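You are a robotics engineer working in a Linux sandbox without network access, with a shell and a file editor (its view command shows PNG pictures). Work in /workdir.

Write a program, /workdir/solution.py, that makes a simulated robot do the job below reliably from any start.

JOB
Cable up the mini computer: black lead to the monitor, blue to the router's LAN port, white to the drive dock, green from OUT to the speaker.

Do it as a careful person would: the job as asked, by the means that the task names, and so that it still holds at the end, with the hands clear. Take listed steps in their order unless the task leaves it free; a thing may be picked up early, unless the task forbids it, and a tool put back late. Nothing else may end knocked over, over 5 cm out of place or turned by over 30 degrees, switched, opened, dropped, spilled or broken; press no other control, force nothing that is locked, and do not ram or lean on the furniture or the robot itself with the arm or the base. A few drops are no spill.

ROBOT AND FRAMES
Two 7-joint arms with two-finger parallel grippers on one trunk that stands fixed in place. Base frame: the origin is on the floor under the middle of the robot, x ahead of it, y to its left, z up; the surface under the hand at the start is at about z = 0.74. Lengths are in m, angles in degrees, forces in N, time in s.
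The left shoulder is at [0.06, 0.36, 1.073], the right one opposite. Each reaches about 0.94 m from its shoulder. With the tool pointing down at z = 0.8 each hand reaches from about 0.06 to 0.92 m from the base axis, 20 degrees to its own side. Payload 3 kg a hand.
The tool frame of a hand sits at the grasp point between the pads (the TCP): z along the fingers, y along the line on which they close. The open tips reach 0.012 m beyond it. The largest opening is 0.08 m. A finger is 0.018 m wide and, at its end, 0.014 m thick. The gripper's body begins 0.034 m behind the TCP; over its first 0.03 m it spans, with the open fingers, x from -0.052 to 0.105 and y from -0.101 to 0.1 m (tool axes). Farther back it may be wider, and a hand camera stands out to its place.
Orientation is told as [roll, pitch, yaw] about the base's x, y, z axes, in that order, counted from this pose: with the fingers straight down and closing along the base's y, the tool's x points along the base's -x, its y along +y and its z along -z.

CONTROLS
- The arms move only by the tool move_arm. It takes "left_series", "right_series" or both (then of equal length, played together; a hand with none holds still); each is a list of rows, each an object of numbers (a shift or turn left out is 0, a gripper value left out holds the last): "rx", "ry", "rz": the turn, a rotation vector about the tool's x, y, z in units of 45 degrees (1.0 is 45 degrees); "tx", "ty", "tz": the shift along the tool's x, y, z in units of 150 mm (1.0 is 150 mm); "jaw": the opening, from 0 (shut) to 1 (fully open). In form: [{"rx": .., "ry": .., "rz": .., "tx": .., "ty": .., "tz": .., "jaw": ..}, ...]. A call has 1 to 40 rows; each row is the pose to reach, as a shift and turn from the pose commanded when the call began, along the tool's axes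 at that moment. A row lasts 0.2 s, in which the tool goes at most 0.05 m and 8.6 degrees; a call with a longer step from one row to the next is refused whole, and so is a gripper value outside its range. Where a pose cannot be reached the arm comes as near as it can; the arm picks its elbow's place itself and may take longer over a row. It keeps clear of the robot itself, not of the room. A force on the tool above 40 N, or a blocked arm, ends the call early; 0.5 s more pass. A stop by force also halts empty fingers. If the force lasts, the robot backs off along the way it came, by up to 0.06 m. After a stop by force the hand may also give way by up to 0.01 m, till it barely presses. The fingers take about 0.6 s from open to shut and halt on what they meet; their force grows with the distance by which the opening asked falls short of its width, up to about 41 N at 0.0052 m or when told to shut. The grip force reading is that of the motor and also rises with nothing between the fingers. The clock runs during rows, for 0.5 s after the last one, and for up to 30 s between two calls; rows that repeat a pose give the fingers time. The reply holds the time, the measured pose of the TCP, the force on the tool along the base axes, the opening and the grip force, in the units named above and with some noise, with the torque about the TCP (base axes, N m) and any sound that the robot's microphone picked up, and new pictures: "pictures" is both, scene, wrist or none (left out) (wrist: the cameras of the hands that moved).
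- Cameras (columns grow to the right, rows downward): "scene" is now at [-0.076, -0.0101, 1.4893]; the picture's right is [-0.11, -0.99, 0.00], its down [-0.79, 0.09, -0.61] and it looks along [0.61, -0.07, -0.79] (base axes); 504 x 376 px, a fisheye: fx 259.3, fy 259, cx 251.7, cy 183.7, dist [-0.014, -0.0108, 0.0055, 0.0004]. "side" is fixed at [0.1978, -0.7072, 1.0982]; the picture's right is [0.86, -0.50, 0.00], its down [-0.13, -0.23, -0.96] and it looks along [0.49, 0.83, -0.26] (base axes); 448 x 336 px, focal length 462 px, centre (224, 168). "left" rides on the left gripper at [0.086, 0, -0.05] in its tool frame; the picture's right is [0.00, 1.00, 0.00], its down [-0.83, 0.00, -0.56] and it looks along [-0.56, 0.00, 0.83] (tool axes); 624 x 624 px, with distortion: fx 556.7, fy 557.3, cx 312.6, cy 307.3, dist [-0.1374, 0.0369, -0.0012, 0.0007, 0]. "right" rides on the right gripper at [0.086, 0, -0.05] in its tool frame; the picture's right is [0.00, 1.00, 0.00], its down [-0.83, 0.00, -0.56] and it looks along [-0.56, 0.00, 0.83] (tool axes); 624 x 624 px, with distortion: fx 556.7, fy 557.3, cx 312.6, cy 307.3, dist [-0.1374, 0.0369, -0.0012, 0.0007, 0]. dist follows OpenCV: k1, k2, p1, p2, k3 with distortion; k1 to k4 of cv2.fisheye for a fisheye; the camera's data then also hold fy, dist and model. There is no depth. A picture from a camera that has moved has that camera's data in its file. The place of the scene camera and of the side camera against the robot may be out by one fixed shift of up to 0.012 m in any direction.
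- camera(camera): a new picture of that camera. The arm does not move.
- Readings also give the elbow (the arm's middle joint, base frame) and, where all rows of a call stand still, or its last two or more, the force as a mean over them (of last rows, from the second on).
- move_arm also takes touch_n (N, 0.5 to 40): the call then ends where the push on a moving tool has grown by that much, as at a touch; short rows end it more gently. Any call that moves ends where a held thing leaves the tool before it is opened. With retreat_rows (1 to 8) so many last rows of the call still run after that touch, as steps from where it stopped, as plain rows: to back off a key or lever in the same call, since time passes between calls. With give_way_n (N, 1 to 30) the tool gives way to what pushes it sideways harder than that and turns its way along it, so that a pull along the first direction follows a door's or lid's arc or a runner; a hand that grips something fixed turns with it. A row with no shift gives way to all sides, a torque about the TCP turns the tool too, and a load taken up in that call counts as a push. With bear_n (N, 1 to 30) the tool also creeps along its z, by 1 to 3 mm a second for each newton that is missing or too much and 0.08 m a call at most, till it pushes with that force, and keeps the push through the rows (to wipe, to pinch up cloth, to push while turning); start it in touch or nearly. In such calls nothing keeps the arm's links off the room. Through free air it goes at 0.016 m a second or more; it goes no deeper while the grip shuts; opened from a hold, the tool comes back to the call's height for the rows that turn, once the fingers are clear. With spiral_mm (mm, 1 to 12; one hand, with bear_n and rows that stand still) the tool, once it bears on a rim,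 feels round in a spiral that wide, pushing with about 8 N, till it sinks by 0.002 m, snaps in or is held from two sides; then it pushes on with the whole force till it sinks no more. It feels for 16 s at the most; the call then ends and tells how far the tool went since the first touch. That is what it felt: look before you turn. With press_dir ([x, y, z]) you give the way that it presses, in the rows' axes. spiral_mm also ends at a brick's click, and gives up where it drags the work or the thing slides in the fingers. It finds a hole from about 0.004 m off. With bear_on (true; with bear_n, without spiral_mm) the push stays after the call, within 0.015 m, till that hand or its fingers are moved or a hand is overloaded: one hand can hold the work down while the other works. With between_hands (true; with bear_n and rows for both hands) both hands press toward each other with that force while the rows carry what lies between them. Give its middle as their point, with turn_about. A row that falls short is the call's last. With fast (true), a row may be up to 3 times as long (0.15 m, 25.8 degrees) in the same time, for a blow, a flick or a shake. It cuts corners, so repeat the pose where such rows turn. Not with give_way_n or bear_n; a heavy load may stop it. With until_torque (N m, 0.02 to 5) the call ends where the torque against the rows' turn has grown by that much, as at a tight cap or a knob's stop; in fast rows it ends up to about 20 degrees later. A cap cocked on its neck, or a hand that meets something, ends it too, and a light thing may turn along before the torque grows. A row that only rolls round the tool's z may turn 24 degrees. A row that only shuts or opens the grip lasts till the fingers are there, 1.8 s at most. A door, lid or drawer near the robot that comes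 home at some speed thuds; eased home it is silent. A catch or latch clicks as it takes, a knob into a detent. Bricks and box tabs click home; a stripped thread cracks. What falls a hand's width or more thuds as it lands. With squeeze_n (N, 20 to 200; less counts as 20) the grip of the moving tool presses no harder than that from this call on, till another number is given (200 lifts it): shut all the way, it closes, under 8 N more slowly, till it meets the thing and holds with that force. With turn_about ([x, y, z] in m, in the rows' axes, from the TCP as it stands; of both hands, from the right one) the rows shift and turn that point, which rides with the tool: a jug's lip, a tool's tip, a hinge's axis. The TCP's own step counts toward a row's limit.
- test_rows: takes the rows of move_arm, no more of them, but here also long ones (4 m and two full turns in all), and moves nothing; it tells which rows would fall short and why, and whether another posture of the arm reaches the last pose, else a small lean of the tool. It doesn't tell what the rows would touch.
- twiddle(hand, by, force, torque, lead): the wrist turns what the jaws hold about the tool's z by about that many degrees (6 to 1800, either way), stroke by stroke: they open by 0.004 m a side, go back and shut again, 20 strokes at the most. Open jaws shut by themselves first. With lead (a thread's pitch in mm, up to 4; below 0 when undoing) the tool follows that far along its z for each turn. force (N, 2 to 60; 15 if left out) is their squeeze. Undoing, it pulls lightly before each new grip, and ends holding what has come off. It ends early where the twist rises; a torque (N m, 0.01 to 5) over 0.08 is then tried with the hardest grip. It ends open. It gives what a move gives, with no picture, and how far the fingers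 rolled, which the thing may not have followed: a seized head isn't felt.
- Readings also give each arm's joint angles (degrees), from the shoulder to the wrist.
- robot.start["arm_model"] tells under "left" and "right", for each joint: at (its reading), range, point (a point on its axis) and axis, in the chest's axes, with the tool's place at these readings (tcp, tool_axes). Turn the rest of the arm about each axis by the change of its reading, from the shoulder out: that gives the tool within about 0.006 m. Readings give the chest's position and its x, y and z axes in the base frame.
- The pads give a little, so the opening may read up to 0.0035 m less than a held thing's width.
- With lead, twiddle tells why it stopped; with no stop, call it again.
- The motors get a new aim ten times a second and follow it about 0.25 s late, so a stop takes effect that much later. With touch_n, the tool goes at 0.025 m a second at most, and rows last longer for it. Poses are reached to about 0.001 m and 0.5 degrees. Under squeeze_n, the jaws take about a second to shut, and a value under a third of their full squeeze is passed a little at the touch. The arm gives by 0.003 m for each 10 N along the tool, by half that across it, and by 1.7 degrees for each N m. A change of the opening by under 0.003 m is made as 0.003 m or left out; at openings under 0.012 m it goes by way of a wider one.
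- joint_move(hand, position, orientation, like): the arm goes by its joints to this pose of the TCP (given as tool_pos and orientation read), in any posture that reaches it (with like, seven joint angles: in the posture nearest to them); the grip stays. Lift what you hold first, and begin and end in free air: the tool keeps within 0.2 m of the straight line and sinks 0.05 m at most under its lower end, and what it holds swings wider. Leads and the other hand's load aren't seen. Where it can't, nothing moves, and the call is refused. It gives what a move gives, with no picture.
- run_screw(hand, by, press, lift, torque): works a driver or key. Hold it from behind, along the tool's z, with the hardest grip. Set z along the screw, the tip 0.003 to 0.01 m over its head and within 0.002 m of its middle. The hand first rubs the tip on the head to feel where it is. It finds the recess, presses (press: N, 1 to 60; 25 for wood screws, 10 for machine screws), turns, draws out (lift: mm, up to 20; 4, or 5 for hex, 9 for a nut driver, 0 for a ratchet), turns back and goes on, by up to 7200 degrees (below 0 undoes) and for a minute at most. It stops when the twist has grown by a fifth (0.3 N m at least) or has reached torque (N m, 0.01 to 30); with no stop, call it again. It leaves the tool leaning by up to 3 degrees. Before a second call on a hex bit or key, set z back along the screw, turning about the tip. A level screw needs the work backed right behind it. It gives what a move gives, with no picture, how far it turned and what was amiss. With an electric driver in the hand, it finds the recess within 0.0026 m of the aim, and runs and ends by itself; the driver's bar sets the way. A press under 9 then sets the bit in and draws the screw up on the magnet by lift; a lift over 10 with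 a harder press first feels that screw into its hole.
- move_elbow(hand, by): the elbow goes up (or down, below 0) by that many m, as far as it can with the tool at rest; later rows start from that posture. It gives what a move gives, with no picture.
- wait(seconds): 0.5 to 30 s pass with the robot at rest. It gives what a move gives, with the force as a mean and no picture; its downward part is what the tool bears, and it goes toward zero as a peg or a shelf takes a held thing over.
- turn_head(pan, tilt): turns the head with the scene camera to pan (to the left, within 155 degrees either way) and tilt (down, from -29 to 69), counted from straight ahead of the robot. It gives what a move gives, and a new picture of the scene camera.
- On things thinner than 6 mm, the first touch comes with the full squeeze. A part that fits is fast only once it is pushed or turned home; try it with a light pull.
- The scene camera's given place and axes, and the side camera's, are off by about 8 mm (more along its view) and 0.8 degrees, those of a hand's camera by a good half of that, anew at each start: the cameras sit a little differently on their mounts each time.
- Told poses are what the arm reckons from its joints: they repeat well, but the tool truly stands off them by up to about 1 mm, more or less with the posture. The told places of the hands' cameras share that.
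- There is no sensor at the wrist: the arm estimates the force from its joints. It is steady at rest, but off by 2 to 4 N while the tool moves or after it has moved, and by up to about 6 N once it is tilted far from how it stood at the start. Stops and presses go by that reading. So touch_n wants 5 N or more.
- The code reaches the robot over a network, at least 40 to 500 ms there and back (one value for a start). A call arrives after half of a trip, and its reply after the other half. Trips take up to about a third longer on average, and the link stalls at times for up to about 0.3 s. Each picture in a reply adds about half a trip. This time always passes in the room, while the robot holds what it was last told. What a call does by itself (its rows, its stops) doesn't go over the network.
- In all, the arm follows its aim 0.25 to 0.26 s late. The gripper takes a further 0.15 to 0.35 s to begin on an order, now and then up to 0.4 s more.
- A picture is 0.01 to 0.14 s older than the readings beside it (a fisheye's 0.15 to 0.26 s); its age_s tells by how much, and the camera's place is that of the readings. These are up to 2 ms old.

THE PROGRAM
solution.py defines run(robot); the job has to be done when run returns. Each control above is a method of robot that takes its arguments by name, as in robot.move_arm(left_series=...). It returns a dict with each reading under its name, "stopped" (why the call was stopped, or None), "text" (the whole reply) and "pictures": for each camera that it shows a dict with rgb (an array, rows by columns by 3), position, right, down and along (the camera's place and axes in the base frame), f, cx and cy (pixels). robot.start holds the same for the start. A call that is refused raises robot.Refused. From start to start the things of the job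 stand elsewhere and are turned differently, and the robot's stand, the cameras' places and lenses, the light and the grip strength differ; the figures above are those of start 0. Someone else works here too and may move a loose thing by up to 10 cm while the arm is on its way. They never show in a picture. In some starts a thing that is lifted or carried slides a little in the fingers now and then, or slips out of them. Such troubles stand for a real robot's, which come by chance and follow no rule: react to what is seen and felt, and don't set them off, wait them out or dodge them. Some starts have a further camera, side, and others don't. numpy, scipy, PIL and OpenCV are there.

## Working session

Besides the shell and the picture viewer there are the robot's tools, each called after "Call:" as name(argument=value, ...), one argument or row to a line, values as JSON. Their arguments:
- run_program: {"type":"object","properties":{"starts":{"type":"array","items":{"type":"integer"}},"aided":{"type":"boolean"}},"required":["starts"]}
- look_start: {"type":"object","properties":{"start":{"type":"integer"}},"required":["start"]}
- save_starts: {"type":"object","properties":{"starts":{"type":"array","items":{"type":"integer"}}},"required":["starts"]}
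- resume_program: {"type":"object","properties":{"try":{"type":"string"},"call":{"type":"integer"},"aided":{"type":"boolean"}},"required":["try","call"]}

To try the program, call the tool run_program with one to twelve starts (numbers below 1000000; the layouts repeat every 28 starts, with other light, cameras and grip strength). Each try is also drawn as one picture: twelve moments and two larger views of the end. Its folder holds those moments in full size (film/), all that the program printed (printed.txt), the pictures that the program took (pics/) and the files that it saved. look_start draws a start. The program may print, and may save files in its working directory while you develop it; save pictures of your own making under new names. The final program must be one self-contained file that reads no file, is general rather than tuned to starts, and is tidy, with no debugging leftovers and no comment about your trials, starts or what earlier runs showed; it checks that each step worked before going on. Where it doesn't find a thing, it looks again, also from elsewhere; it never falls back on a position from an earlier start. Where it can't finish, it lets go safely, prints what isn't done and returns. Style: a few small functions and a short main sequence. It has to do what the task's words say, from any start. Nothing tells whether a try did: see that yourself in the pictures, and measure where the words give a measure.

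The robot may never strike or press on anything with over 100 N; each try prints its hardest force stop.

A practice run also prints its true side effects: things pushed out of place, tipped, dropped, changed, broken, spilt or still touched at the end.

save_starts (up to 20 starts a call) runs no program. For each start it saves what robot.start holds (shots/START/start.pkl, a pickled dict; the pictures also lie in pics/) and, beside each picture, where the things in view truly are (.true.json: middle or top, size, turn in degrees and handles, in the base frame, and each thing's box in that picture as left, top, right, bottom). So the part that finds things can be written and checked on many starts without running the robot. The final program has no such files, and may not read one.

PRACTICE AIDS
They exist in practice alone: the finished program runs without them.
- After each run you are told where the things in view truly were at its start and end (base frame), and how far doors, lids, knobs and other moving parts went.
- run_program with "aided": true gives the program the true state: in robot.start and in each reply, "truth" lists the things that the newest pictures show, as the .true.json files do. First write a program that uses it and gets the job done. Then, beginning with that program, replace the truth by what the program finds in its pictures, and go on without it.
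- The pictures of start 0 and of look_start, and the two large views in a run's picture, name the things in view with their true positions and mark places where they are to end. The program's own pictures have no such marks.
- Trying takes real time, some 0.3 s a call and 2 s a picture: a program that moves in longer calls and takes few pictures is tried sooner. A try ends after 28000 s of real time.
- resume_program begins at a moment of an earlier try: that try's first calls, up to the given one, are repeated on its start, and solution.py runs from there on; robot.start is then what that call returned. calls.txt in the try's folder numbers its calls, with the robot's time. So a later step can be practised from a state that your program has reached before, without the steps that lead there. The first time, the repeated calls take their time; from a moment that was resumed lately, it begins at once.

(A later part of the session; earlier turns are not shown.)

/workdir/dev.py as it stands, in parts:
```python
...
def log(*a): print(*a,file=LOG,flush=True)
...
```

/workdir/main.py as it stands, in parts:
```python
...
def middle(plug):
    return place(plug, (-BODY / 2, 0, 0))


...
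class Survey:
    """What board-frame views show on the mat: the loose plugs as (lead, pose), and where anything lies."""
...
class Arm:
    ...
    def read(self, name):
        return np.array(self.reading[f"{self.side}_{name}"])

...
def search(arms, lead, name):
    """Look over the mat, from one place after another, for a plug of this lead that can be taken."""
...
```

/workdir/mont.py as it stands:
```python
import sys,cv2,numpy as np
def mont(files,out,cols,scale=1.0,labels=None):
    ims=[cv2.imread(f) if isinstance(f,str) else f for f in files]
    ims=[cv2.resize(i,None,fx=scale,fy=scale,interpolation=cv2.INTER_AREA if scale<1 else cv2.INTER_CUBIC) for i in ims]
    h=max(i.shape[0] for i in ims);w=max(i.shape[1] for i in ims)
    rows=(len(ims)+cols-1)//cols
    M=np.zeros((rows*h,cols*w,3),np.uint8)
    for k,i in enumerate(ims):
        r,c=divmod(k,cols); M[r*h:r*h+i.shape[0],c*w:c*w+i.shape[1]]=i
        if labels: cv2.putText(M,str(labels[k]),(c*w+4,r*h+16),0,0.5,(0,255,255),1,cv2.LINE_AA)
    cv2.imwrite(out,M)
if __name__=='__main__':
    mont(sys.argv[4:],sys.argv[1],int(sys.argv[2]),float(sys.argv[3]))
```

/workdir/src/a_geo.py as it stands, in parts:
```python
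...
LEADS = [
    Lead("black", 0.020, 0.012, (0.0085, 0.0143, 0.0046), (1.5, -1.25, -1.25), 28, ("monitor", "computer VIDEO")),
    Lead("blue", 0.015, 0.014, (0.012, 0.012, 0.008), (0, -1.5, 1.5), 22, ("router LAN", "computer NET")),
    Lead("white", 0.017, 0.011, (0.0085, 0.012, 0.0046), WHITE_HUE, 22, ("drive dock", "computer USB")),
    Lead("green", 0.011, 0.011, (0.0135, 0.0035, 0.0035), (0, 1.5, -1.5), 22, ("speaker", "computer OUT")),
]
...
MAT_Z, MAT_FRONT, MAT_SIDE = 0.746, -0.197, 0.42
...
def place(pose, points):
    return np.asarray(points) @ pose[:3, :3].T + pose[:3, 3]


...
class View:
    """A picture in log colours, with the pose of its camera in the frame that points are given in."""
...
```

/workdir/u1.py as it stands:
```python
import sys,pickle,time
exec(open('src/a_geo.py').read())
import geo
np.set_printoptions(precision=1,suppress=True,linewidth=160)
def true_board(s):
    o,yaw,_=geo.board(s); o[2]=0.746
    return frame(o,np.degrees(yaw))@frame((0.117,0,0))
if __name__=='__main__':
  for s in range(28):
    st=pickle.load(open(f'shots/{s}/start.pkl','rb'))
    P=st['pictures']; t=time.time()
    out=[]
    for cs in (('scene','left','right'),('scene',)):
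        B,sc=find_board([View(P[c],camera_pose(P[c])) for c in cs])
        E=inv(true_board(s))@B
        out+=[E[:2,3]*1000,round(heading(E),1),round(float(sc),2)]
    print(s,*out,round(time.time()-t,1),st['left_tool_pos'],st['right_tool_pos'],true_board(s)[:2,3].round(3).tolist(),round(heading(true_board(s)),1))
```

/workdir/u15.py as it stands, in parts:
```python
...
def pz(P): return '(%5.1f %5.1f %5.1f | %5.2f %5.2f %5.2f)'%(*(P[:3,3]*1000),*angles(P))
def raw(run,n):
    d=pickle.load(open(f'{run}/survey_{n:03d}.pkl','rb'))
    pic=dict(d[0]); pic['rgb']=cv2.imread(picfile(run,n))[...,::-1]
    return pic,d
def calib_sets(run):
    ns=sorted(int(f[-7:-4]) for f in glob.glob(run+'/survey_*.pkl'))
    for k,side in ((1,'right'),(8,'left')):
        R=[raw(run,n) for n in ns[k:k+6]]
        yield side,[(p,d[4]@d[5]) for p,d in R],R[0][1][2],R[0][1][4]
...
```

```bash
cd /workdir && grep -v "^   #" runs/015_start4/log.txt | cut -c1-190 | head -170; cat u15.py; cat u8.py; cat u13.py; cat pic.py
```

```text
  = find_board ('(784.0 52.0 746.0 | 0.0 0.0 -2.5)', 0.67)
> calibrate right
  = find_board ('(792.0 44.0 746.0 | 0.0 0.0 -4.5)', 0.5)
  = adjust_camera ('(0.3 -2.6 -2.0 | 0.1 0.3 -0.7)', '(-8.7 6.3 -1.0 | 0.0 0.0 1.4)', '(783.8 51.0 745.0 | 0.0 0.0 -3.1)', 35)
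> calibrate left
  = find_board ('(780.0 48.0 746.0 | 0.0 0.0 -3.0)', 0.5)
  = adjust_camera ('(7.9 -3.2 3.9 | -0.7 -0.3 -0.0)', '(4.0 3.1 -0.6 | 0.0 0.0 -0.3)', '(784.1 50.9 745.4 | 0.0 0.0 -3.3)', 41)
> connect black monitor
  elbow [ -2.  11.  26. 115.  -3.  60.  22.] -> [ 20.  10.   3. 115.   2.  60.  18.] None
  survey #33 black(-58.7 83.8 5.9|-0 -0 -90) black(-100.8 83.9 5.9|0 -0 -90)
  = choose_grasp left loose cost 18.8 (-61.4 83.8 18.4 | 12.0 0.0 -90.2) open 26.3 strain 0.84
  = choose_grasp left firm cost 1.2 (-101.8 90.1 17.8 | 5.2 -14.9 -91.5) open 28.6 strain 0.80
  survey #37 blue(-134.0 84.8 6.5|0 0 -90) black(-100.0 84.2 4.9|-0 0 -90) black(-57.7 84.2 4.8|-0 0 -90)
  = choose_grasp left firm cost 13.8 (-100.9 90.5 17.2 | 4.1 -14.9 -91.0) open 23.5 strain 0.80
> take left black
> insert left monitor
  = see_socket ('monitor', '(1.1 0.0 -0.4 | 0.0 0.0 0.0)')
  fit hand #50 change (0.5 0.8 1.5 | 0.1 0.2 0.2) score 0.82 (first 0.82 of 1)
  = see_in_hand (18.3 0.9 -16.2 | -3.9 15.3 0.2)
  = is_fast (True, '(-1.1 0.3 -0.3 | 0.0 0.0 0.3)')
  fit seat #60 change (-1.2 -0.3 0.4 | 0.1 -0.4 0.5) score 0.62 (first 0.61 of 5)
  = see_seated (-1.2 -0.3 0.4 | 0.1 -0.4 0.5)
> connect black computer VIDEO
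  survey #62 black(-67.4 89.6 5.8|-0 0 -49)
  = choose_grasp left firm cost 2.3 (-72.5 93.5 18.3 | 6.2 -14.9 -50.5) open 28.7 strain 0.81
  survey #66 black(-66.7 90.6 4.5|-0 0 -49)
  = choose_grasp left firm cost 2.4 (-72.2 94.7 18.3 | 6.2 -14.9 -50.9) open 28.7 strain 0.81
> take left black
> insert left computer VIDEO
  = see_socket ('computer VIDEO', '(0.8 0.4 -0.2 | 0.0 0.0 0.0)')
  fit hand #79 change (0.2 1.0 0.9 | 0.9 0.0 1.0) score 0.78 (first 0.74 of 17)
  = see_in_hand (17.8 1.1 -18.3 | -4.9 15.1 1.0)
  = is_fast (True, '(0.3 0.4 -0.3 | -0.2 -0.0 0.3)')
  fit seat #89 change (0.0 0.1 -1.0 | 0.2 0.6 -0.5) score 0.95 (first 0.95 of 5)
  = see_seated (0.0 0.1 -1.0 | 0.2 0.6 -0.5)
> connect blue router LAN
  elbow [ 47.  11. -25. 115.   7.  60.  15.] -> [ 24.  10.  -1. 115.   2.  60.  18.] None
  survey #92 blue(-135.0 84.6 7.0|0 -0 -90) blue(-176.8 84.6 7.0|0 -0 -90)
  = choose_grasp left firm cost 0.1 (-135.0 89.9 15.4 | 0.0 -15.0 -90.0) open 23.0 strain 0.78
  = choose_grasp left firm cost 0.1 (-176.8 89.8 15.4 | 0.0 -15.0 -90.2) open 23.0 strain 0.72
  survey #96 blue(-134.1 84.5 6.4|0 0 -90) blue(-175.7 84.4 6.4|0 0 -90)
  = choose_grasp left firm cost 0.1 (-134.1 89.9 15.4 | 0.0 -15.0 -90.1) open 23.0 strain 0.78
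> take left blue
> insert left router LAN
  = see_socket ('router LAN', '(0.2 0.3 -0.1 | 0.0 0.0 0.0)')
  fit hand #109 change (0.1 0.9 1.1 | 0.4 -0.1 0.2) score 0.81 (first 0.81 of 1)
  = see_in_hand (17.8 0.9 -12.9 | 0.4 14.9 0.2)
  = is_fast (True, '(-0.4 0.1 0.5 | 0.1 0.1 -0.1)')
  fit seat #119 change (-1.3 -0.4 -0.3 | -0.1 0.2 -0.3) score 0.99 (first 0.99 of 6)
  = see_seated (-1.3 -0.4 -0.3 | -0.1 0.2 -0.3)
> connect blue computer NET
  survey #121 blue(-179.4 79.1 6.9|0 0 -68)
  = choose_grasp left firm cost 0.5 (-181.3 84.0 15.4 | 0.0 -15.0 -67.8) open 23.0 strain 0.69
  survey #125 blue(-178.2 78.9 6.2|0 0 -68)
  = choose_grasp left firm cost 0.5 (-180.3 83.9 15.4 | 0.0 -15.0 -67.8) open 23.0 strain 0.69
> take left blue
> insert left computer NET
  = see_socket ('computer NET', '(1.8 0.0 -0.5 | 0.0 0.0 0.0)')
  fit hand #138 change (0.1 0.8 0.7 | 0.8 -1.7 0.1) score 0.87 (first 0.87 of 1)
  = see_in_hand (17.7 0.8 -13.5 | 0.8 13.3 0.1)
  = is_fast (True, '(-0.8 0.3 0.6 | 0.0 0.2 0.1)')
  fit seat #148 change (0.1 -0.1 0.4 | -0.2 0.0 -0.0) score 0.97 (first 0.97 of 6)
  = see_seated (0.1 -0.1 0.4 | -0.2 0.0 -0.0)
> connect white drive dock
  elbow [ 60.  24. -28.  98.  15.  66.  24.] -> [36. 22. -0. 98.  3. 65. 31.] None
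  survey #151 white(-134.5 -85.6 5.6|-0 0 90) white(-176.6 -85.4 5.7|0 0 90)
  = choose_grasp right firm cost 0.2 (-134.5 -91.2 15.4 | -0.0 -15.0 90.0) open 25.0 strain 0.81
  = choose_grasp right firm cost 0.2 (-176.6 -91.1 15.4 | 0.0 -15.0 90.3) open 25.0 strain 0.76
  survey #156 green(-100.4 -85.0 4.6|-0 -0 90) white(-176.8 -85.4 4.8|-0 0 90) white(-134.6 -85.4 4.7|-0 0 90)
  = choose_grasp right firm cost 0.5 (-134.6 -91.2 15.4 | -0.0 -15.0 90.0) open 22.0 strain 0.81
> take right white
> insert right drive dock
  = see_socket ('drive dock', '(-1.5 0.4 0.5 | 0.0 0.0 0.0)')
  fit hand #169 change (-0.8 0.5 0.2 | -0.1 -0.2 0.0) score 1.00 (first 1.00 of 1)
  = see_in_hand (16.7 0.5 -15.3 | -0.1 14.8 0.0)
  = is_fast (True, '(0.8 -0.2 -0.3 | -0.2 -0.1 -0.0)')
  fit seat #179 change (-0.7 -0.1 0.9 | 0.0 -0.3 -0.2) score 1.00 (first 0.99 of 5)
  = see_seated (-0.7 -0.1 0.9 | 0.0 -0.3 -0.2)
> connect white computer USB
  survey #181 white(-178.5 -77.5 5.6|0 -0 74)
  = choose_grasp right firm cost 1.4 (-180.1 -82.8 15.4 | 0.0 -15.0 73.7) open 25.0 strain 0.75
  survey #185 white(-179.0 -77.8 5.1|-0 0 74)
  = choose_grasp right firm cost 1.4 (-180.6 -83.4 15.4 | -0.0 -15.0 73.7) open 25.0 strain 0.75
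> take right white
> insert right computer USB
  = see_socket ('computer USB', '(0.1 0.3 0.1 | 0.0 0.0 0.0)')
  fit hand #198 change (-0.9 0.6 0.6 | -0.1 -1.0 0.4) score 1.00 (first 1.00 of 1)
  = see_in_hand (16.7 0.6 -14.5 | -0.0 14.0 0.4)
  = is_fast (True, '(-0.8 -0.0 0.2 | 0.1 -0.1 0.1)')
  fit seat #208 change (0.1 -0.1 0.4 | -0.4 -0.4 -0.4) score 1.00 (first 1.00 of 5)
  = see_seated (0.1 -0.1 0.4 | -0.4 -0.4 -0.4)
> connect green speaker
  survey #210 green(-58.1 -85.3 5.5|-0 0 90) green(-100.2 -85.2 5.5|-0 0 89)
  = choose_grasp right loose cost 18.9 (-60.7 -85.2 17.8 | -12.0 -0.0 89.6) open 20.3 strain 0.89
  = choose_grasp right firm cost 1.4 (-101.5 -100.7 18.4 | -5.8 -29.9 92.2) open 19.6 strain 0.81
  survey #214 green(-58.7 -85.5 5.2|-0 0 90) green(-100.7 -85.4 5.4|-0 -0 90)
  = choose_grasp right firm cost 1.3 (-101.9 -100.9 18.4 | -5.8 -29.9 92.7) open 19.6 strain 0.81
> take right green
> insert right speaker
  = see_socket ('speaker', '(0.3 -0.0 0.4 | 0.0 0.0 0.0)')
  fit hand #227 change (0.2 0.5 -0.2 | -0.8 -0.7 0.1) score 0.87 (first 0.87 of 1)
  = see_in_hand (20.0 0.6 -26.8 | 4.2 29.3 0.0)
  = is_fast (True, '(1.0 0.2 -0.7 | 0.2 -0.1 0.0)')
  fit seat #237 change (0.7 -0.5 0.4 | -0.2 -0.2 0.0) score 0.88 (first 0.88 of 7)
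  = see_seated (0.7 -0.5 0.4 | -0.2 -0.2 0.0)
> connect green computer OUT
  elbow [ 77.  27. -51. 102.  25.  66.  20.] -> [ 40.  19.  -8. 103.   6.  62.  33.] None
  survey #240 green(-58.0 -86.4 5.5|-0 -0 74)
  = choose_grasp right loose cost 20.7 (-60.5 -85.6 17.8 | -12.0 0.0 74.0) open 20.3 strain 0.90
  survey #244 green(-59.6 -86.4 5.1|-0 -0 75)
  = choose_grasp right loose cost 19.9 (-62.2 -85.7 17.8 | -12.0 0.0 74.6) open 20.3 strain 0.90
> take right green
  = choose_release hand (-81.9 -84.5 19.3 | -12.0 0.0 44.5) plug (-80.0 -86.4 6.7 | 0.0 0.0 44.6)
> shift right
  survey #254 green(-79.5 -85.8 5.5|-0 -0 48) green(11.6 -315.9 5.5|0 0 -179)
  = choose_grasp left firm cost 1.1 (-83.6 -89.9 15.8 | -1.0 -15.0 47.8) open 19.1 strain 0.94
  survey #259 green(-80.0 -85.4 5.4|-0 -0 48)
  = choose_grasp left firm cost 1.1 (-84.0 -89.6 15.8 | -1.1 -15.0 48.3) open 19.1 strain 0.94
> take left green
> insert left computer OUT
  = see_socket ('computer OUT', '(0.9 0.1 0.1 | 0.0 0.0 0.0)')
  fit hand #272 change (0.7 0.8 0.1 | 1.7 -1.3 0.1) score 0.90 (first 0.90 of 1)
  = see_in_hand (18.1 0.8 -15.6 | 2.7 13.7 0.1)
  = is_fast (True, '(0.9 0.5 0.1 | 0.2 0.2 -0.2)')
  fit seat #282 change (0.1 -0.5 -0.2 | -0.6 0.2 -0.1) score 1.00 (first 1.00 of 7)
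  = see_seated (0.1 -0.5 -0.2 | -0.6 0.2 -0.1)
> connect black monitor
  fit seat #284 change (-0.7 -0.7 0.1 | -0.1 -0.4 1.5) score 0.60 (first 0.58 of 5)
  = see_seated (-0.7 -0.7 0.1 | -0.1 -0.4 1.5)
> connect black computer VIDEO
  fit seat #286 change (0.5 -0.3 -0.7 | 0.2 0.7 -1.7) score 0.92 (first 0.92 of 5)
  = see_seated (0.5 -0.3 -0.7 | 0.2 0.7 -1.7)
> connect blue router LAN
  fit seat #288 change (-1.0 -0.2 -0.2 | -0.0 0.2 0.2) score 1.00 (first 1.00 of 6)
  = see_seated (-1.0 -0.2 -0.2 | -0.0 0.2 0.2)
> connect blue computer NET
  fit seat #290 change (-0.3 -0.1 0.5 | -0.1 0.0 -0.8) score 0.99 (first 0.97 of 6)
  = see_seated (-0.3 -0.1 0.5 | -0.1 0.0 -0.8)
> connect white drive dock
  fit seat #293 change (-0.5 -0.4 0.4 | -0.1 -0.1 0.6) score 1.00 (first 1.00 of 5)
  = see_seated (-0.5 -0.4 0.4 | -0.1 -0.1 0.6)
> connect white computer USB
  fit seat #295 change (-0.4 -0.5 0.2 | -0.2 -0.6 1.0) score 1.00 (first 1.00 of 5)
  = see_seated (-0.4 -0.5 0.2 | -0.2 -0.6 1.0)
> connect green speaker
  fit seat #297 change (0.2 -0.2 0.8 | -0.2 -0.3 -0.2) score 0.91 (first 0.88 of 7)
  = see_seated (0.2 -0.2 0.8 | -0.2 -0.3 -0.2)
> connect green computer OUT
  fit seat #299 change (0.0 -0.1 -0.2 | 0.6 0.2 0.6) score 1.00 (first 1.00 of 7)
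  = see_seated (0.0 -0.1 -0.2 | 0.6 0.2 0.6)
END real 735 s
import sys,glob,pickle
exec(open('main.py').read())
from pic import picfile
from u1 import true_board
np.set_printoptions(precision=1,suppress=True,linewidth=200)
def pz(P): return '(%5.1f %5.1f %5.1f | %5.2f %5.2f %5.2f)'%(*(P[:3,3]*1000),*angles(P))
def raw(run,n):
    d=pickle.load(open(f'{run}/survey_{n:03d}.pkl','rb'))
    pic=dict(d[0]); pic['rgb']=cv2.imread(picfile(run,n))[...,::-1]
    return pic,d
def calib_sets(run):
    ns=sorted(int(f[-7:-4]) for f in glob.glob(run+'/survey_*.pkl'))
    for k,side in ((1,'right'),(8,'left')):
        R=[raw(run,n) for n in ns[k:k+6]]
        yield side,[(p,d[4]@d[5]) for p,d in R],R[0][1][2],R[0][1][4]
if __name__=='__main__':
  src=open('src/a_geo.py').read()
  for run in sorted(glob.glob('runs/01[45]_*')):
    st=int(run.split('start')[1]); B=true_board(st)
    for side,shots,mount,board in calib_sets(run):
        for tag,s in (('free',src),('fixz',src.replace('0.01, 0.01, 0.005, 0.02','0.01, 0.01, 0.0001, 0.02'))):
            g={}; exec(s,g); b=board.copy(); b[2,3]=MAT_Z
            m,b2,n=g['adjust_camera'](shots,mount,b)
            print(run,side[0],tag,'mount',pz(inv(mount)@m),'board err',pz(inv(B)@b2),n)
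import pickle,time,sys
exec(open('src/a_geo.py').read()); exec(open('src/b_plug.py').read())
from pic import picfile
np.set_printoptions(precision=1,suppress=True,linewidth=200)
def load(run,n,kind='survey'):
    d=pickle.load(open(f'{run}/{kind}_{n:03d}.pkl','rb'))
    pic=dict(d[0]); pic['rgb']=cv2.imread(picfile(run,n))[...,::-1]
    return View(pic,d[1])
def show(s): return [(l.name,(middle(p)*1000).round(1).tolist(),angles(p).round().astype(int).tolist()) for l,p in s.plugs]
if __name__=='__main__':
  _fp=find_plugs
  def find_plugs(v,l,m):
    r=_fp(v,l,m); print('     ',l.name,[round(float(s),2) for p,s in r]); return r
  for run,ns in (('runs/013_start3',[(32,),(32,34),(46,),(46,48),(77,),(152,155),(257,259)]),('runs/013_start13',[(75,77),(119,),(119,121),(185,187)])):
    for n in ns:
        t=time.time(); s=Survey([load(run,k) for k in n[::-1]],LEADS)
        print(run,n,'%.1fs'%(time.time()-t)); 
        for r in sorted(show(s)): print('   ',*r)
import pickle,time
exec(open('main.py').read())
from u1 import true_board
class R: pass
class S: plugs=[]; views=[0]
def pz(P): return '(%.1f %.1f %.1f | %.1f %.1f %.1f)'%(*(P[:3,3]*1000),*angles(P))
def tz(P): return pz(P@np.diag([-1.,1,-1,1]))
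for st in range(28):
    r=R(); r.start=pickle.load(open(f'shots/{st}/start.pkl','rb')); B=true_board(st); used=Notes()
    arms=[Arm(r,s,B,used) for s in ('left','right')]; arms[0].other,arms[1].other=arms[1],arms[0]
    out=[]
    for lead,xs,sg in zip(LEADS,((-.1005,-.0585),(-.1345,-.1765),(-.1345,-.1765),(-.1005,-.0585)),(1,1,-1,-1)):
        for x,name in zip(xs,lead.sockets):
            p=frame((x,.085*sg,lead.height/2),-90*sg)@frame((BODY/2,0,0))
            g=choose_grasp(arms,S,lead,p,name)
            out.append(g and '%s%s%.2f/%.2f'%(g.arm.side[0],'F' if g.firm else '-',g.arm.strain(g.pose),g.arm.strain(seat(name)@inv(p)@g.pose)))
    print(st,pz(B),*out)
import sys,os,glob,re
def picfile(run,n):
    """picture file of camera call n (my numbering)"""
    calls=[l for l in open(f'{run}/calls.txt') if re.match(r'\s*\d+',l)]
    cams=[i+1 for i,l in enumerate(calls) if re.search(r'\bcamera\b|turn_head',l)]
    fs=sorted((f for f in glob.glob(f'{run}/pics/*.png') if not os.path.basename(f).startswith('000')),key=lambda f:int(os.path.basename(f).split('_')[0]))
    return fs[cams.index(n)]
if __name__=='__main__':
    print(*[picfile(sys.argv[1],int(n)) for n in sys.argv[2:]])
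```

```bash
cd /workdir && python3 mont.py v/a.png 2 1 $(python3 pic.py runs/015_start2 183 50) $(python3 pic.py runs/015_start4 109 227) && python3 u15.py
```

```text
runs/014_start1 r free mount (  0.6  -3.0  -1.1 |  0.23  0.14  0.04) board err ( -0.3   0.6  -1.0 |  0.00  0.00  0.29) 27
runs/014_start1 r fixz mount (  0.3  -2.3  -1.6 |  0.23  0.21  0.01) board err ( -0.4   0.5  -0.2 |  0.00  0.00  0.37) 28
runs/014_start1 l free mount (  1.3  -1.7   4.0 | -0.55 -0.28 -0.34) board err (  1.0   0.4   1.2 |  0.00  0.00  0.10) 34
runs/014_start1 l fixz mount (  1.1  -2.2   4.2 | -0.56 -0.23 -0.36) board err (  1.1   0.3   0.8 |  0.00  0.00  0.15) 34
runs/014_start7 r free mount ( -3.3  -2.6  -0.1 |  0.26  0.10 -0.47) board err (  1.6  -0.2  -0.3 |  0.00  0.00 -0.31) 28
runs/014_start7 r fixz mount ( -3.4  -2.3  -0.3 |  0.27  0.12 -0.49) board err (  1.6  -0.3  -0.0 |  0.00  0.00 -0.28) 28
runs/014_start7 l free mount (  2.5   3.7  -2.2 |  0.01 -0.18 -0.74) board err (  0.8   0.7  -0.7 |  0.00  0.00  0.30) 41
runs/014_start7 l fixz mount (  2.6   4.2  -2.4 |  0.03 -0.20 -0.72) board err (  0.8   0.7  -0.3 |  0.00  0.00  0.27) 41
runs/015_start18 r free mount ( -2.1   3.9   0.7 | -0.45  0.20  0.13) board err (  0.9   0.3   1.7 |  0.00  0.00  0.11) 31
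runs/015_start18 r fixz mount ( -2.1   3.7   0.8 | -0.46  0.19  0.13) board err (  0.9   0.4   1.5 |  0.00  0.00  0.09) 31
runs/015_start18 l free mount ( -7.1   5.6  10.6 |  0.52  0.04  0.14) board err (  0.2  -0.6   0.4 |  0.00  0.00  0.19) 27
runs/015_start18 l fixz mount ( -7.2   5.2  10.9 |  0.49  0.08  0.11) board err (  0.3  -0.6   0.1 |  0.00  0.00  0.25) 27
runs/015_start2 r free mount ( -2.3  -2.2   4.3 | -0.06 -0.12 -0.17) board err ( -0.4   0.5  -1.1 |  0.00  0.00  0.13) 35
runs/015_start2 r fixz mount ( -2.3  -1.9   4.1 | -0.05 -0.11 -0.17) board err ( -0.4   0.5  -0.8 |  0.00  0.00  0.13) 35
runs/015_start2 l free mount (  2.8  -5.2   5.7 | -0.21 -0.08 -0.45) board err ( -0.2  -0.3  -2.1 |  0.00  0.00  0.00) 40
runs/015_start2 l fixz mount (  2.8  -5.1   5.6 | -0.20 -0.08 -0.44) board err ( -0.2  -0.3  -2.0 |  0.00  0.00 -0.00) 40
runs/015_start4 r free mount (  0.3  -2.6  -2.0 |  0.08  0.28 -0.69) board err ( -0.0  -0.4  -1.0 |  0.00  0.00 -0.25) 35
runs/015_start4 r fixz mount (  0.3  -2.4  -2.1 |  0.09  0.29 -0.70) board err (  0.0  -0.4  -0.8 |  0.00  0.00 -0.25) 35
runs/015_start4 l free mount (  7.9  -3.2   3.9 | -0.68 -0.25 -0.01) board err (  0.3  -0.5  -0.6 |  0.00  0.00 -0.40) 41
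runs/015_start4 l fixz mount (  7.9  -2.7   3.6 | -0.66 -0.27  0.00) board err (  0.3  -0.5  -0.1 |  0.00  0.00 -0.41) 41
runs/015_start7 r free mount ( -3.2  -3.0   0.0 |  0.20  0.06 -0.45) board err (  1.6  -0.1  -0.5 |  0.00  0.00 -0.34) 28
runs/015_start7 r fixz mount ( -3.4  -2.4  -0.2 |  0.23  0.09 -0.49) board err (  1.6  -0.2  -0.0 |  0.00  0.00 -0.31) 28
runs/015_start7 l free mount (  2.2   4.5  -2.9 |  0.13 -0.28 -0.58) board err (  0.1   0.2  -0.1 |  0.00  0.00  0.06) 41
runs/015_start7 l fixz mount (  2.2   4.6  -3.0 |  0.14 -0.29 -0.58) board err (  0.1   0.2  -0.0 |  0.00  0.00  0.06) 41
```

View /workdir/v/a.png

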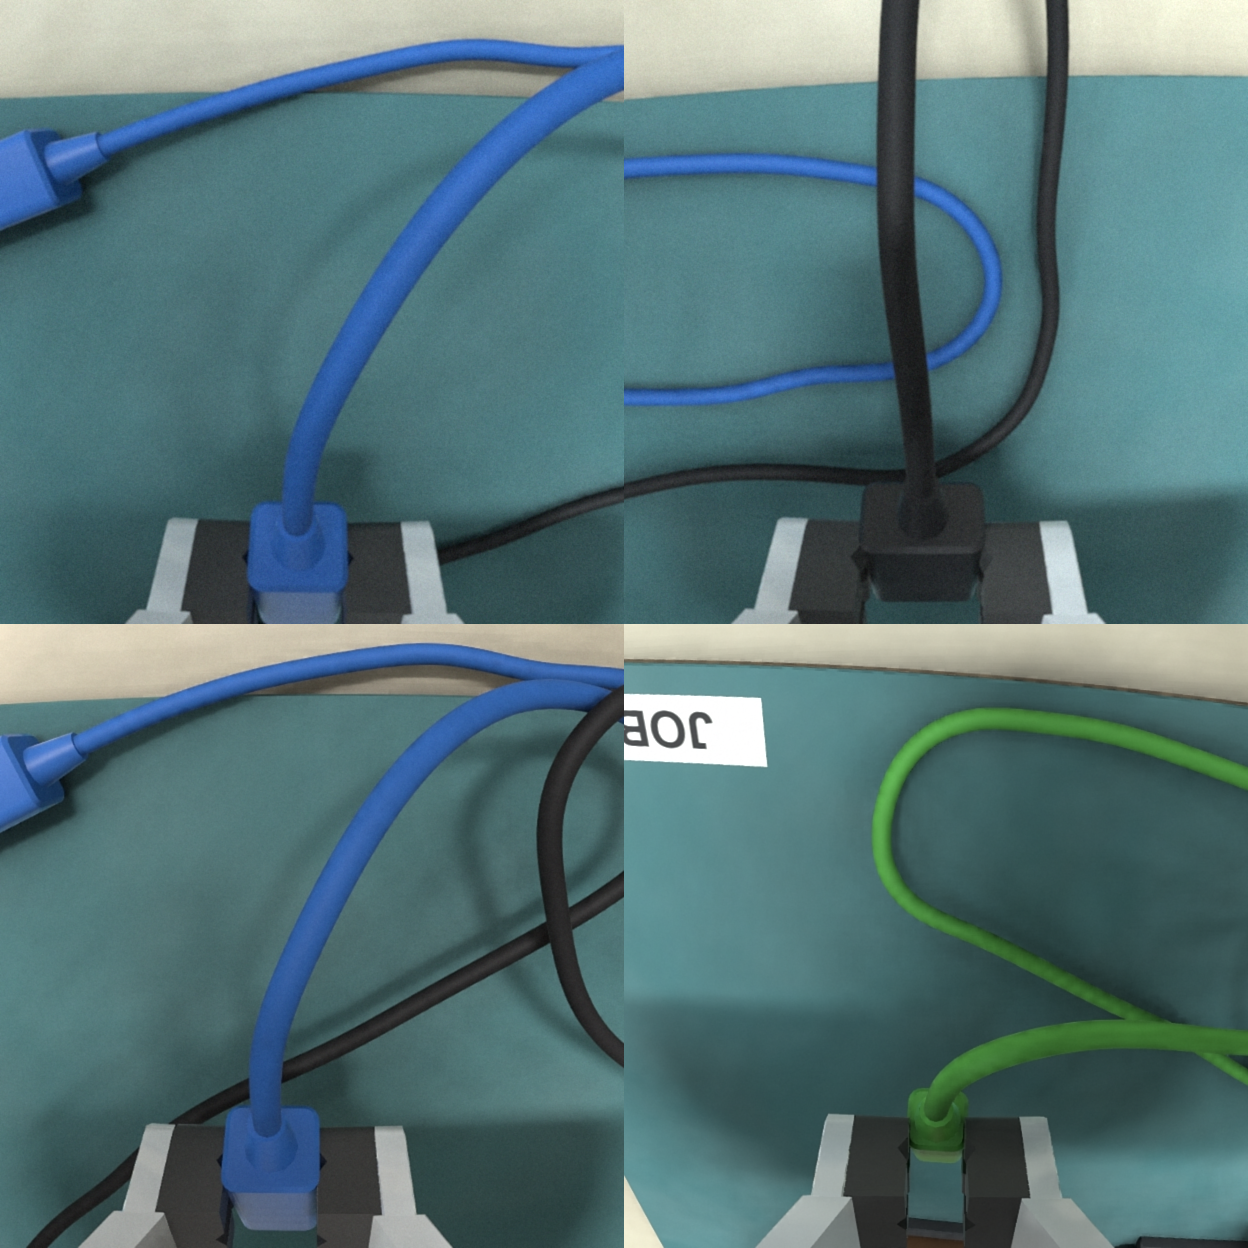

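```bash
cd /workdir && cat > u16.py <<'EOF'
import sys,glob,pickle,re
exec(open('main.py').read())
from pic import picfile
from u1 import true_board
from u15 import raw, calib_sets, pz
src=open('src/a_geo.py').read()
for run in sorted(glob.glob('runs/01[45]_*')):
    st=int(run.split('start')[1]); B=true_board(st)
    L=open(run+'/log.txt').read()
    ns=sorted(int(f[-7:-4]) for f in glob.glob(run+'/survey_*.pkl'))
    for side,shots,mount,board in calib_sets(run):
        m_=re.search(r'survey #(\d+) [^\n]*\n  = choose_grasp %s firm[^\n]*\n> take %s'%(side,side),L)
        n=int(m_.group(1)); k=ns.index(n)
        for tag,s in (('free',src),('fixz',src.replace('0.01, 0.01, 0.005, 0.02','0.01, 0.01, 0.0, 0.02'))):
            g={}; exec(s,g); b=board.copy(); b[2,3]=MAT_Z
            m,b2,cnt=g['adjust_camera'](shots,mount,b)
            V=[]
            for nn in (ns[k],ns[k-1]):
                p,d=raw(run,nn); V.append(View(p,inv(b2)@d[4]@d[5]@m))
            tgt=place(V[0].pose,(0,0,0.17))
            s=Survey(V,LEADS,tgt,0.05)
            print(run,side[0],tag,'mount',pz(inv(mount)@m),'board err',pz(inv(B)@b2),cnt,*['%s %s'%(l.name,(place(inv(B)@b2,middle(p))*1000-(0,0,l.height*500)).round(1)) for l,p in s.plugs])
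EOF
python3 u16.py
```

```text
runs/014_start1 r free mount (  0.6  -3.0  -1.1 |  0.23  0.14  0.04) board err ( -0.3   0.6  -1.0 |  0.00  0.00  0.29) 27 white [-175.8  -85.    -1.3] white [-133.9  -84.9   -1.3] green [-99.8 -84.4  -1.5]
runs/014_start1 r fixz mount (  0.2  -2.2  -1.7 |  0.23  0.23  0.01) board err ( -0.4   0.5   0.0 |  0.00  0.00  0.39) 28 white [-175.6  -85.1   -0.1] white [-133.8  -84.9   -0.1] green [-99.8 -84.4  -0.2]
runs/014_start1 l free mount (  1.3  -1.7   4.0 | -0.55 -0.28 -0.34) board err (  1.0   0.4   1.2 |  0.00  0.00  0.10) 34 blue [-134.1   85.     1.3] black [-58.1  84.3   0.5] black [-100.3   84.5    0.7]
runs/014_start1 l fixz mount (  0.8  -2.8   4.6 | -0.57 -0.15 -0.41) board err (  1.1   0.2   0.0 |  0.00  0.00  0.24) 31 blue [-134.4   84.9   -0.2] black [-58.2  84.4  -0.9] black [-100.5   84.5   -0.8]
runs/014_start7 r free mount ( -3.3  -2.6  -0.1 |  0.26  0.10 -0.47) board err (  1.6  -0.2  -0.3 |  0.00  0.00 -0.31) 28 green [-99.9 -85.   -0.7] white [-133.9  -85.3   -0.5] white [-175.7  -85.1   -0.5]
runs/014_start7 r fixz mount ( -3.4  -2.3  -0.3 |  0.27  0.12 -0.49) board err (  1.6  -0.3   0.0 |  0.00  0.00 -0.28) 29 green [-99.9 -85.   -0.4] white [-133.8  -85.3   -0.1] white [-175.6  -85.1   -0.1]
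runs/014_start7 l free mount (  2.5   3.7  -2.2 |  0.01 -0.18 -0.74) board err (  0.8   0.7  -0.7 |  0.00  0.00  0.30) 41 blue [-133.8   85.1   -1.1] black [-99.8  84.7  -1.7] black [-57.5  84.8  -1.8]
runs/014_start7 l fixz mount (  2.6   4.5  -2.6 |  0.04 -0.21 -0.72) board err (  0.9   0.7   0.0 |  0.00  0.00  0.26) 41 blue [-133.7   85.    -0.2] black [-99.8  84.6  -1. ] black [-57.5  84.8  -1. ]
runs/015_start18 r free mount ( -2.1   3.9   0.7 | -0.45  0.20  0.13) board err (  0.9   0.3   1.7 |  0.00  0.00  0.11) 31 white [-176.7  -84.9    2.5] green [-100.8  -84.4    2. ] white [-135.   -84.7    2.2]
runs/015_start18 r fixz mount ( -1.7   2.1   1.4 | -0.53  0.11  0.18) board err (  0.8   0.5   0.0 |  0.00  0.00 -0.00) 33 green [-100.8  -84.6   -0.1] white [-177.1  -84.9    0.3] white [-135.2  -84.9    0.1]
runs/015_start18 l free mount ( -7.1   5.6  10.6 |  0.52  0.04  0.14) board err (  0.2  -0.6   0.4 |  0.00  0.00  0.19) 27 blue [-134.4   83.8    0.4] black [-58.1  83.4  -0.4] black [-100.5   83.2   -0.2]
runs/015_start18 l fixz mount ( -7.2   5.2  10.9 |  0.48  0.09  0.10) board err (  0.3  -0.6   0.0 |  0.00  0.00  0.26) 28 blue [-134.5   83.8   -0.1] black [-58.1  83.5  -0.8] black [-100.8   83.4    0.2]
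runs/015_start2 r free mount ( -2.3  -2.2   4.3 | -0.06 -0.12 -0.17) board err ( -0.4   0.5  -1.1 |  0.00  0.00  0.13) 35 green [-100.4  -84.5   -1.3] white [-176.8  -84.9   -1. ] white [-134.7  -84.8   -1.1]
runs/015_start2 r fixz mount ( -2.4  -1.1   3.7 | -0.01 -0.09 -0.17) board err ( -0.3   0.5   0.0 |  0.00  0.00  0.15) 35 green [-100.4  -84.4   -0. ] white [-176.6  -84.9    0.3] white [-134.6  -84.7    0.2]
runs/015_start2 l free mount (  2.8  -5.2   5.7 | -0.21 -0.08 -0.45) board err ( -0.2  -0.3  -2.1 |  0.00  0.00  0.00) 40 blue [-134.4   85.2   -2.4] black [-100.4   84.5   -3.2] black [-58.2  84.8  -3.2]
runs/015_start2 l fixz mount (  3.0  -3.0   4.5 | -0.10 -0.13 -0.41) board err ( -0.1  -0.2   0.0 |  0.00  0.00 -0.07) 33 blue [-134.1   85.2    0.3] black [-100.2   84.4   -0.6] black [-58.   84.6  -0.8]
runs/015_start4 r free mount (  0.3  -2.6  -2.0 |  0.08  0.28 -0.69) board err ( -0.0  -0.4  -1.0 |  0.00  0.00 -0.25) 35 green [-100.7  -84.9   -1.9] white [-177.2  -84.9   -1.7] white [-135.   -85.2   -1.8]
runs/015_start4 r fixz mount (  0.1  -1.5  -2.4 |  0.12  0.31 -0.71) board err (  0.1  -0.4   0.0 |  0.00  0.00 -0.22) 35 green [-100.7  -84.8   -0.7] white [-177.   -84.9   -0.4] white [-135.   -85.    -0.5]
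runs/015_start4 l free mount (  7.9  -3.2   3.9 | -0.68 -0.25 -0.01) board err (  0.3  -0.5  -0.6 |  0.00  0.00 -0.40) 41 blue [-133.1   85.2   -1.1] black [-99.1  84.4  -1.7] black [-56.8  84.1  -1.8]
runs/015_start4 l fixz mount (  7.9  -2.6   3.6 | -0.66 -0.27  0.00) board err (  0.3  -0.5   0.0 |  0.00  0.00 -0.41) 41 blue [-133.    85.2   -0.4] black [-56.8  84.1  -1.1] black [-99.1  84.3  -1.1]
runs/015_start7 r free mount ( -3.2  -3.0   0.0 |  0.20  0.06 -0.45) board err (  1.6  -0.1  -0.5 |  0.00  0.00 -0.34) 28 white [-134.4  -85.5   -0.3] white [-176.   -85.3   -0.3] green [-100.5  -85.5   -0.5]
runs/015_start7 r fixz mount ( -3.4  -2.4  -0.2 |  0.23  0.10 -0.49) board err (  1.6  -0.2   0.0 |  0.00  0.00 -0.31) 28 white [-134.3  -85.5    0.3] white [-175.8  -85.3    0.3] green [-100.4  -85.5    0.1]
runs/015_start7 l free mount (  2.2   4.5  -2.9 |  0.13 -0.28 -0.58) board err (  0.1   0.2  -0.1 |  0.00  0.00  0.06) 41 blue [-134.3   85.    -0.4] black [-58.1  84.4  -1.1] black [-100.4   84.3   -1.1]
runs/015_start7 l fixz mount (  2.2   4.6  -3.0 |  0.14 -0.29 -0.58) board err (  0.1   0.2   0.0 |  0.00  0.00  0.06) 41 blue [-134.3   85.    -0.3] black [-58.1  84.4  -1. ] black [-100.4   84.3   -1. ]
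```

```bash
cd /workdir && grep -n "connect blue computer NET" runs/015_start2/log.txt | head; awk '/connect blue computer NET/{f=1} f' runs/015_start2/log.txt | cut -c1-200 | sed -n 14,90p
```

```text
345:> connect blue computer NET
899:> connect blue computer NET
   #277 t=566 l 4 (-180.0 82.6 44.9 | -0.4 -15.2 -72.8) F [ 0.1 -0.7 -2.4] gap 14.2    j [ -8  25 127 -62]
> insert left computer NET
   #278 t=569 l 14 (-105.8 32.5 56.1 | 0.0 -15.0 0.0) F [ 0.3 -1.7  0.1] gap 14.2    j [ 39 -16 112  15]
   #279 t=570 l 3 (-84.7 61.6 79.0 | -0.1 -28.1 0.0) F [ 1.3 -1.1  0. ] gap 14.2    j [ 40 -19 117  15]
   #281 t=572 l 4 (-84.8 2.1 77.3 | -0.1 -28.1 0.0) F [-0.3  0.1 -0.8] gap 14.2    j [ 48 -23 112  20]
  = see_socket ('computer NET', '(1.3 0.1 0.6 | 0.0 0.0 0.0)')
   #283 t=573 l 4 (-104.4 32.7 52.0 | 0.1 -15.0 0.0) F [ 0.8 -1.1  1.1] gap 14.2    j [ 40 -17 111  13]
   #284 t=575 l 6 (-118.4 32.5 51.2 | 0.2 15.0 0.1) F [ 1.5 -1.5  0. ] gap 14.0    j [ 31 -12  89  10]
  fit hand #285 change (-1.7 0.1 -0.2 | -0.5 -2.0 -0.1) score 0.73 (first 0.73 of 17)
  = see_in_hand (15.7 0.1 -13.7 | -0.5 13.0 -0.1)
   #286 t=578 l 8 (-43.5 32.4 44.1 | 0.3 -12.8 -0.3) F [-0.5 -1.3 -0.8] gap 14.0    j [ 35 -16  95  12]
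   #287 t=579 l 2 (-36.0 31.5 44.5 | 0.4 -13.3 0.2) F [ 1.  -0.2 -0.5] gap 14.0    j [ 35 -16  93  13]
   #288 t=580 l 2 (-32.5 31.7 44.4 | 0.8 -12.7 0.1) F [ 0.7 -0.4  0.2] gap 14.0    j [ 35 -16  92  13]
   #289 t=582 l 20 (-23.2 31.9 43.0 | 0.8 -12.2 0.1) F [ 0.5 -0.6 -2.8] gap 14.0 22 TOUCH  j [ 34 -16  88  13]
  = is_fast (False, '(-6.3 0.2 -1.7 | 0.3 0.8 0.2)')
   #290 t=592 l 3 (-22.2 31.1 42.9 | 0.5 -12.5 1.2) F [-0.5 -0.9 -0.5] gap 14.0  stopped in row 3 (left hand): it sank and bears again, or is held from two sides; the commanded pose is now the measure
  = is_fast (False, '(-5.2 -0.4 -1.7 | 0.0 0.5 1.2)')
   #291 t=594 l 6 (-47.7 31.0 42.7 | 1.0 -12.7 1.1) F [ 0.5  0.1 -0.3] gap 14.0 15   j [ 36 -16  95  15]
   #292 t=595 l 4 (-101.6 32.1 52.2 | 0.2 -12.6 0.2) F [-0.2 -0.9 -0.1] gap 14.0    j [ 38 -16 109  14]
   #293 t=597 l 6 (-116.5 32.3 50.7 | 0.5 16.5 -0.4) F [ 1.1 -0.9 -1.4] gap 14.0    j [ 30 -10  87  11]
  fit hand #294 change (0.3 -0.0 -0.2 | -0.0 0.1 -0.0) score 0.74 (first 0.72 of 17)
  = see_in_hand (15.9 0.1 -13.9 | -0.5 13.1 -0.1)
   #295 t=600 l 9 (-44.2 31.9 43.9 | 0.7 -12.7 0.2) F [-0.4 -1.3 -0.3] gap 14.0    j [ 34 -15  95  15]
   #296 t=600 l 2 (-36.4 32.2 45.2 | 0.3 -13.3 -0.2) F [-0.2 -0.2  0.6] gap 14.0    j [ 33 -14  93  14]
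   #297 t=602 l 2 (-32.6 31.5 43.6 | 0.3 -12.9 0.2) F [ 0.7 -0.9  0.3] gap 14.0    j [ 33 -14  92  14]
   #298 t=605 l 20 (-22.0 31.5 43.2 | 0.3 -12.5 0.2) F [-0.6 -0.6 -1.6] gap 14.0 22 TOUCH  j [ 32 -14  88  14]
  = is_fast (False, '(-4.7 -0.4 -1.6 | -0.2 0.6 0.2)')
   #299 t=613 l 3 (-17.0 31.9 44.4 | 0.8 -10.1 -0.4) F [-4.1 -1.   2. ] gap 14.0  stopped in row 3 (left hand): it sank and bears again, or is held from two sides; the commanded pose is now the measur
   #300 t=614 l 3 (-17.5 32.1 44.3 | 0.8 -10.4 -0.5) F [ 9.  -3.2 -0.3] gap 14.0 15   j [ 31 -13  86  14]
   #301 t=615 l 2 (-17.5 32.1 44.3 | 0.8 -10.2 -0.4) F [ 0.9 -2.   3. ] gap 14.0    j [ 31 -13  85  14]
  = is_fast (True, '(-0.7 0.2 -1.2 | 0.3 2.9 -0.3)')
   #302 t=616 l 3 (-17.8 32.0 43.7 | 0.8 -10.2 -0.4) F [ 1.4 -1.2  0.3] gap 18.2    j [ 31 -13  85  14]
   #303 t=618 l 5 (-36.8 31.8 95.6 | 0.8 -10.2 -0.4) F [ 0.3 -1.3  1.2] gap 18.2    j [ 33 -14  93  14]
   #304 t=620 l 9 (-39.9 30.1 195.2 | 0.2 10.0 0.0) F [-0.3 -1.3 -1.3] gap 30.1    j [ 27 -12  68  13]
  fit seat #305 change (1.8 0.2 0.7 | 0.1 -0.0 -0.1) score 1.00 (first 0.99 of 6)
  = see_seated (1.8 0.2 0.7 | 0.1 -0.0 -0.1)
> connect white drive dock
   #306 t=623 l 10 (-202.7 -81.9 264.5 | -0.3 5.2 -0.1) F [ 2.1 -1.2  0.7] gap 30.1    j [ 44 -11 102  28]
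  survey #307 white(-134.1 -84.4 5.7|-0 0 90) white(-176.3 -84.5 5.7|0 0 91)
  = choose_grasp right firm cost 0.3 (-134.1 -90.0 15.4 | -0.0 -15.0 90.3) open 25.0 strain 0.83
  = choose_grasp right firm cost 0.3 (-176.2 -90.0 15.4 | 0.0 -15.0 90.6) open 25.0 strain 0.78
   #308 t=628 l 14 (-302.5 253.0 356.4 | 0.0 0.0 1.4) F [ 0.9 -2.3 -1.8] gap 30.1    j [ 30 -24 138  12]
   #309 t=633 r 18 (-150.7 -84.4 107.5 | -0.2 0.1 15.3) F [-0.8 -2.2  0. ] gap 29.9    j [19 16 99 27]
   #311 t=636 r 14 (-137.0 -108.2 99.1 | -0.1 -8.1 90.2) F [-0.7  0.4 -1.3] gap 29.9    j [ -1  33 103 -48]
  survey #312 green(-100.3 -84.8 5.3|-0 -0 90) white(-176.6 -85.1 5.5|-0 0 90) white(-134.5 -85.1 5.5|-0 0 90)
  = choose_grasp right firm cost 0.6 (-134.4 -90.7 15.4 | -0.0 -15.0 90.3) open 22.0 strain 0.82
> take right white
   #313 t=640 r 5 (-134.1 -90.8 60.5 | 0.2 -14.7 90.1) F [-0.5 -1.8 -1.1] gap 22.0    j [ -2  34 102 -50]
   #314 t=641 r 3 (-134.0 -90.6 33.3 | -0.2 -15.3 90.7) F [-0.4 -2.1 -0.1] gap 22.0    j [ -1  32 101 -51]
   #315 t=643 r 6 (-135.0 -90.9 15.5 | -0.1 -15.3 90.2) F [ 0.2 -1.   0. ] gap 22.0 7   j [  0  31 100 -50]
   #316 t=645 r 3 (-135.0 -90.5 15.9 | 0.1 -14.9 90.1) F [ 1.  -1.5  0.9] gap 16.0    j [  0  31 100 -50]
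   #317 t=646 r 4 (-134.8 -91.3 44.7 | 0.2 -14.9 90.1) F [-0.8 -0.4 -4. ] gap 16.0    j [ -2  34 101 -50]
> insert right drive dock
   #318 t=650 r 19 (-106.0 -164.3 57.4 | 0.0 -15.3 -0.1) F [-1.2  1.1 -1. ] gap 16.0    j [ 31  -6 110  37]
   #319 t=652 r 3 (-84.8 -195.5 77.8 | 0.1 -28.0 -0.2) F [-1.9  0.3 -2. ] gap 16.0    j [ 39 -19 115  45]
   #321 t=653 r 4 (-84.8 -134.1 78.4 | 0.1 -27.8 0.3) F [-0.2 -0.1 -0.8] gap 16.0    j [ 44 -19 109  48]
  = see_socket ('drive dock', '(1.9 -0.5 -0.1 | 0.0 0.0 0.0)')
   #323 t=655 r 4 (-103.7 -165.6 52.0 | 0.0 -15.2 0.1) F [ 1.2  0.1 -1.2] gap 16.0    j [ 31  -6 109  36]
   #324 t=656 r 6 (-118.0 -165.8 52.2 | 0.1 15.2 0.0) F [ 1.7 -1.6 -0.4] gap 16.0    j [19  6 88 23]
  fit hand #325 change (-0.6 0.3 0.2 | -0.0 -0.4 0.1) score 1.00 (first 1.00 of 1)
  = see_in_hand (16.9 0.3 -14.6 | -0.0 14.6 0.1)
   #326 t=659 r 9 (-41.5 -166.0 44.0 | 0.1 -14.5 -0.3) F [-1.4 -1.  -0.5] gap 16.0    j [26 -4 94 32]
   #327 t=660 r 2 (-33.5 -165.5 43.1 | -0.0 -14.5 -0.3) F [-1.2 -0.3 -1.7] gap 16.0    j [26 -4 92 32]
   #328 t=661 r 2 (-30.0 -166.3 43.7 | 0.1 -14.5 -0.3) F [-1.6 -1.2 -2.2] gap 16.0    j [25 -4 91 32]
   #329 t=664 r 18 (-18.0 -165.4 44.3 | -0.0 -14.5 -0.2) F [-3.1  0.6 -0.9] gap 16.0 22 TOUCH ['heard: snap'] j [25 -3 87 31]
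   #330 t=665 r 3 (-19.2 -165.7 44.1 | 0.2 -15.1 -0.2) F [ 6.   2.7 -2.9] gap 16.0 15   j [25 -3 88 31]
   #331 t=666 r 2 (-19.2 -165.6 44.1 | 0.1 -15.0 -0.3) F [ 0.2  1.2 -0.7] gap 16.0    j [25 -3 88 31]
  = is_fast (True, '(-1.0 0.1 0.4 | 0.0 -0.4 -0.1)')
   #332 t=668 r 3 (-19.2 -165.6 44.2 | 0.1 -15.0 -0.3) F [-0.   0.9 -0.8] gap 20.2    j [25 -3 88 31]
   #333 t=670 r 5 (-39.9 -166.0 95.4 | 0.1 -15.0 -0.2) F [-0.5 -0.7 -1. ] gap 20.2    j [26 -4 96 32]
   #334 t=672 r 10 (-41.9 -160.7 192.0 | -0.3 10.3 -0.1) F [ 0.6 -2.3 -0.6] gap 30.1    j [20  2 65 23]
  fit seat #335 change (0.9 -0.6 0.5 | -0.0 -0.1 0.0) score 1.00 (first 1.00 of 5)
  = see_seated (0.9 -0.6 0.5 | -0.0 -0.1 0.0)
> connect white computer USB
   #336 t=674 r 9 (-205.3 -77.2 261.2 | -0.0 4.9 0.0) F [ 0.8 -0.4 -0.4] gap 30.1    j [ 30   6 101  36]
  survey #337 white(-179.1 -77.5 5.6|-0 -0 74)
  = choose_grasp right firm cost 1.5 (-180.6 -82.9 15.4 | -0.0 -15.0 74.4) open 25.0 strain 0.76
```

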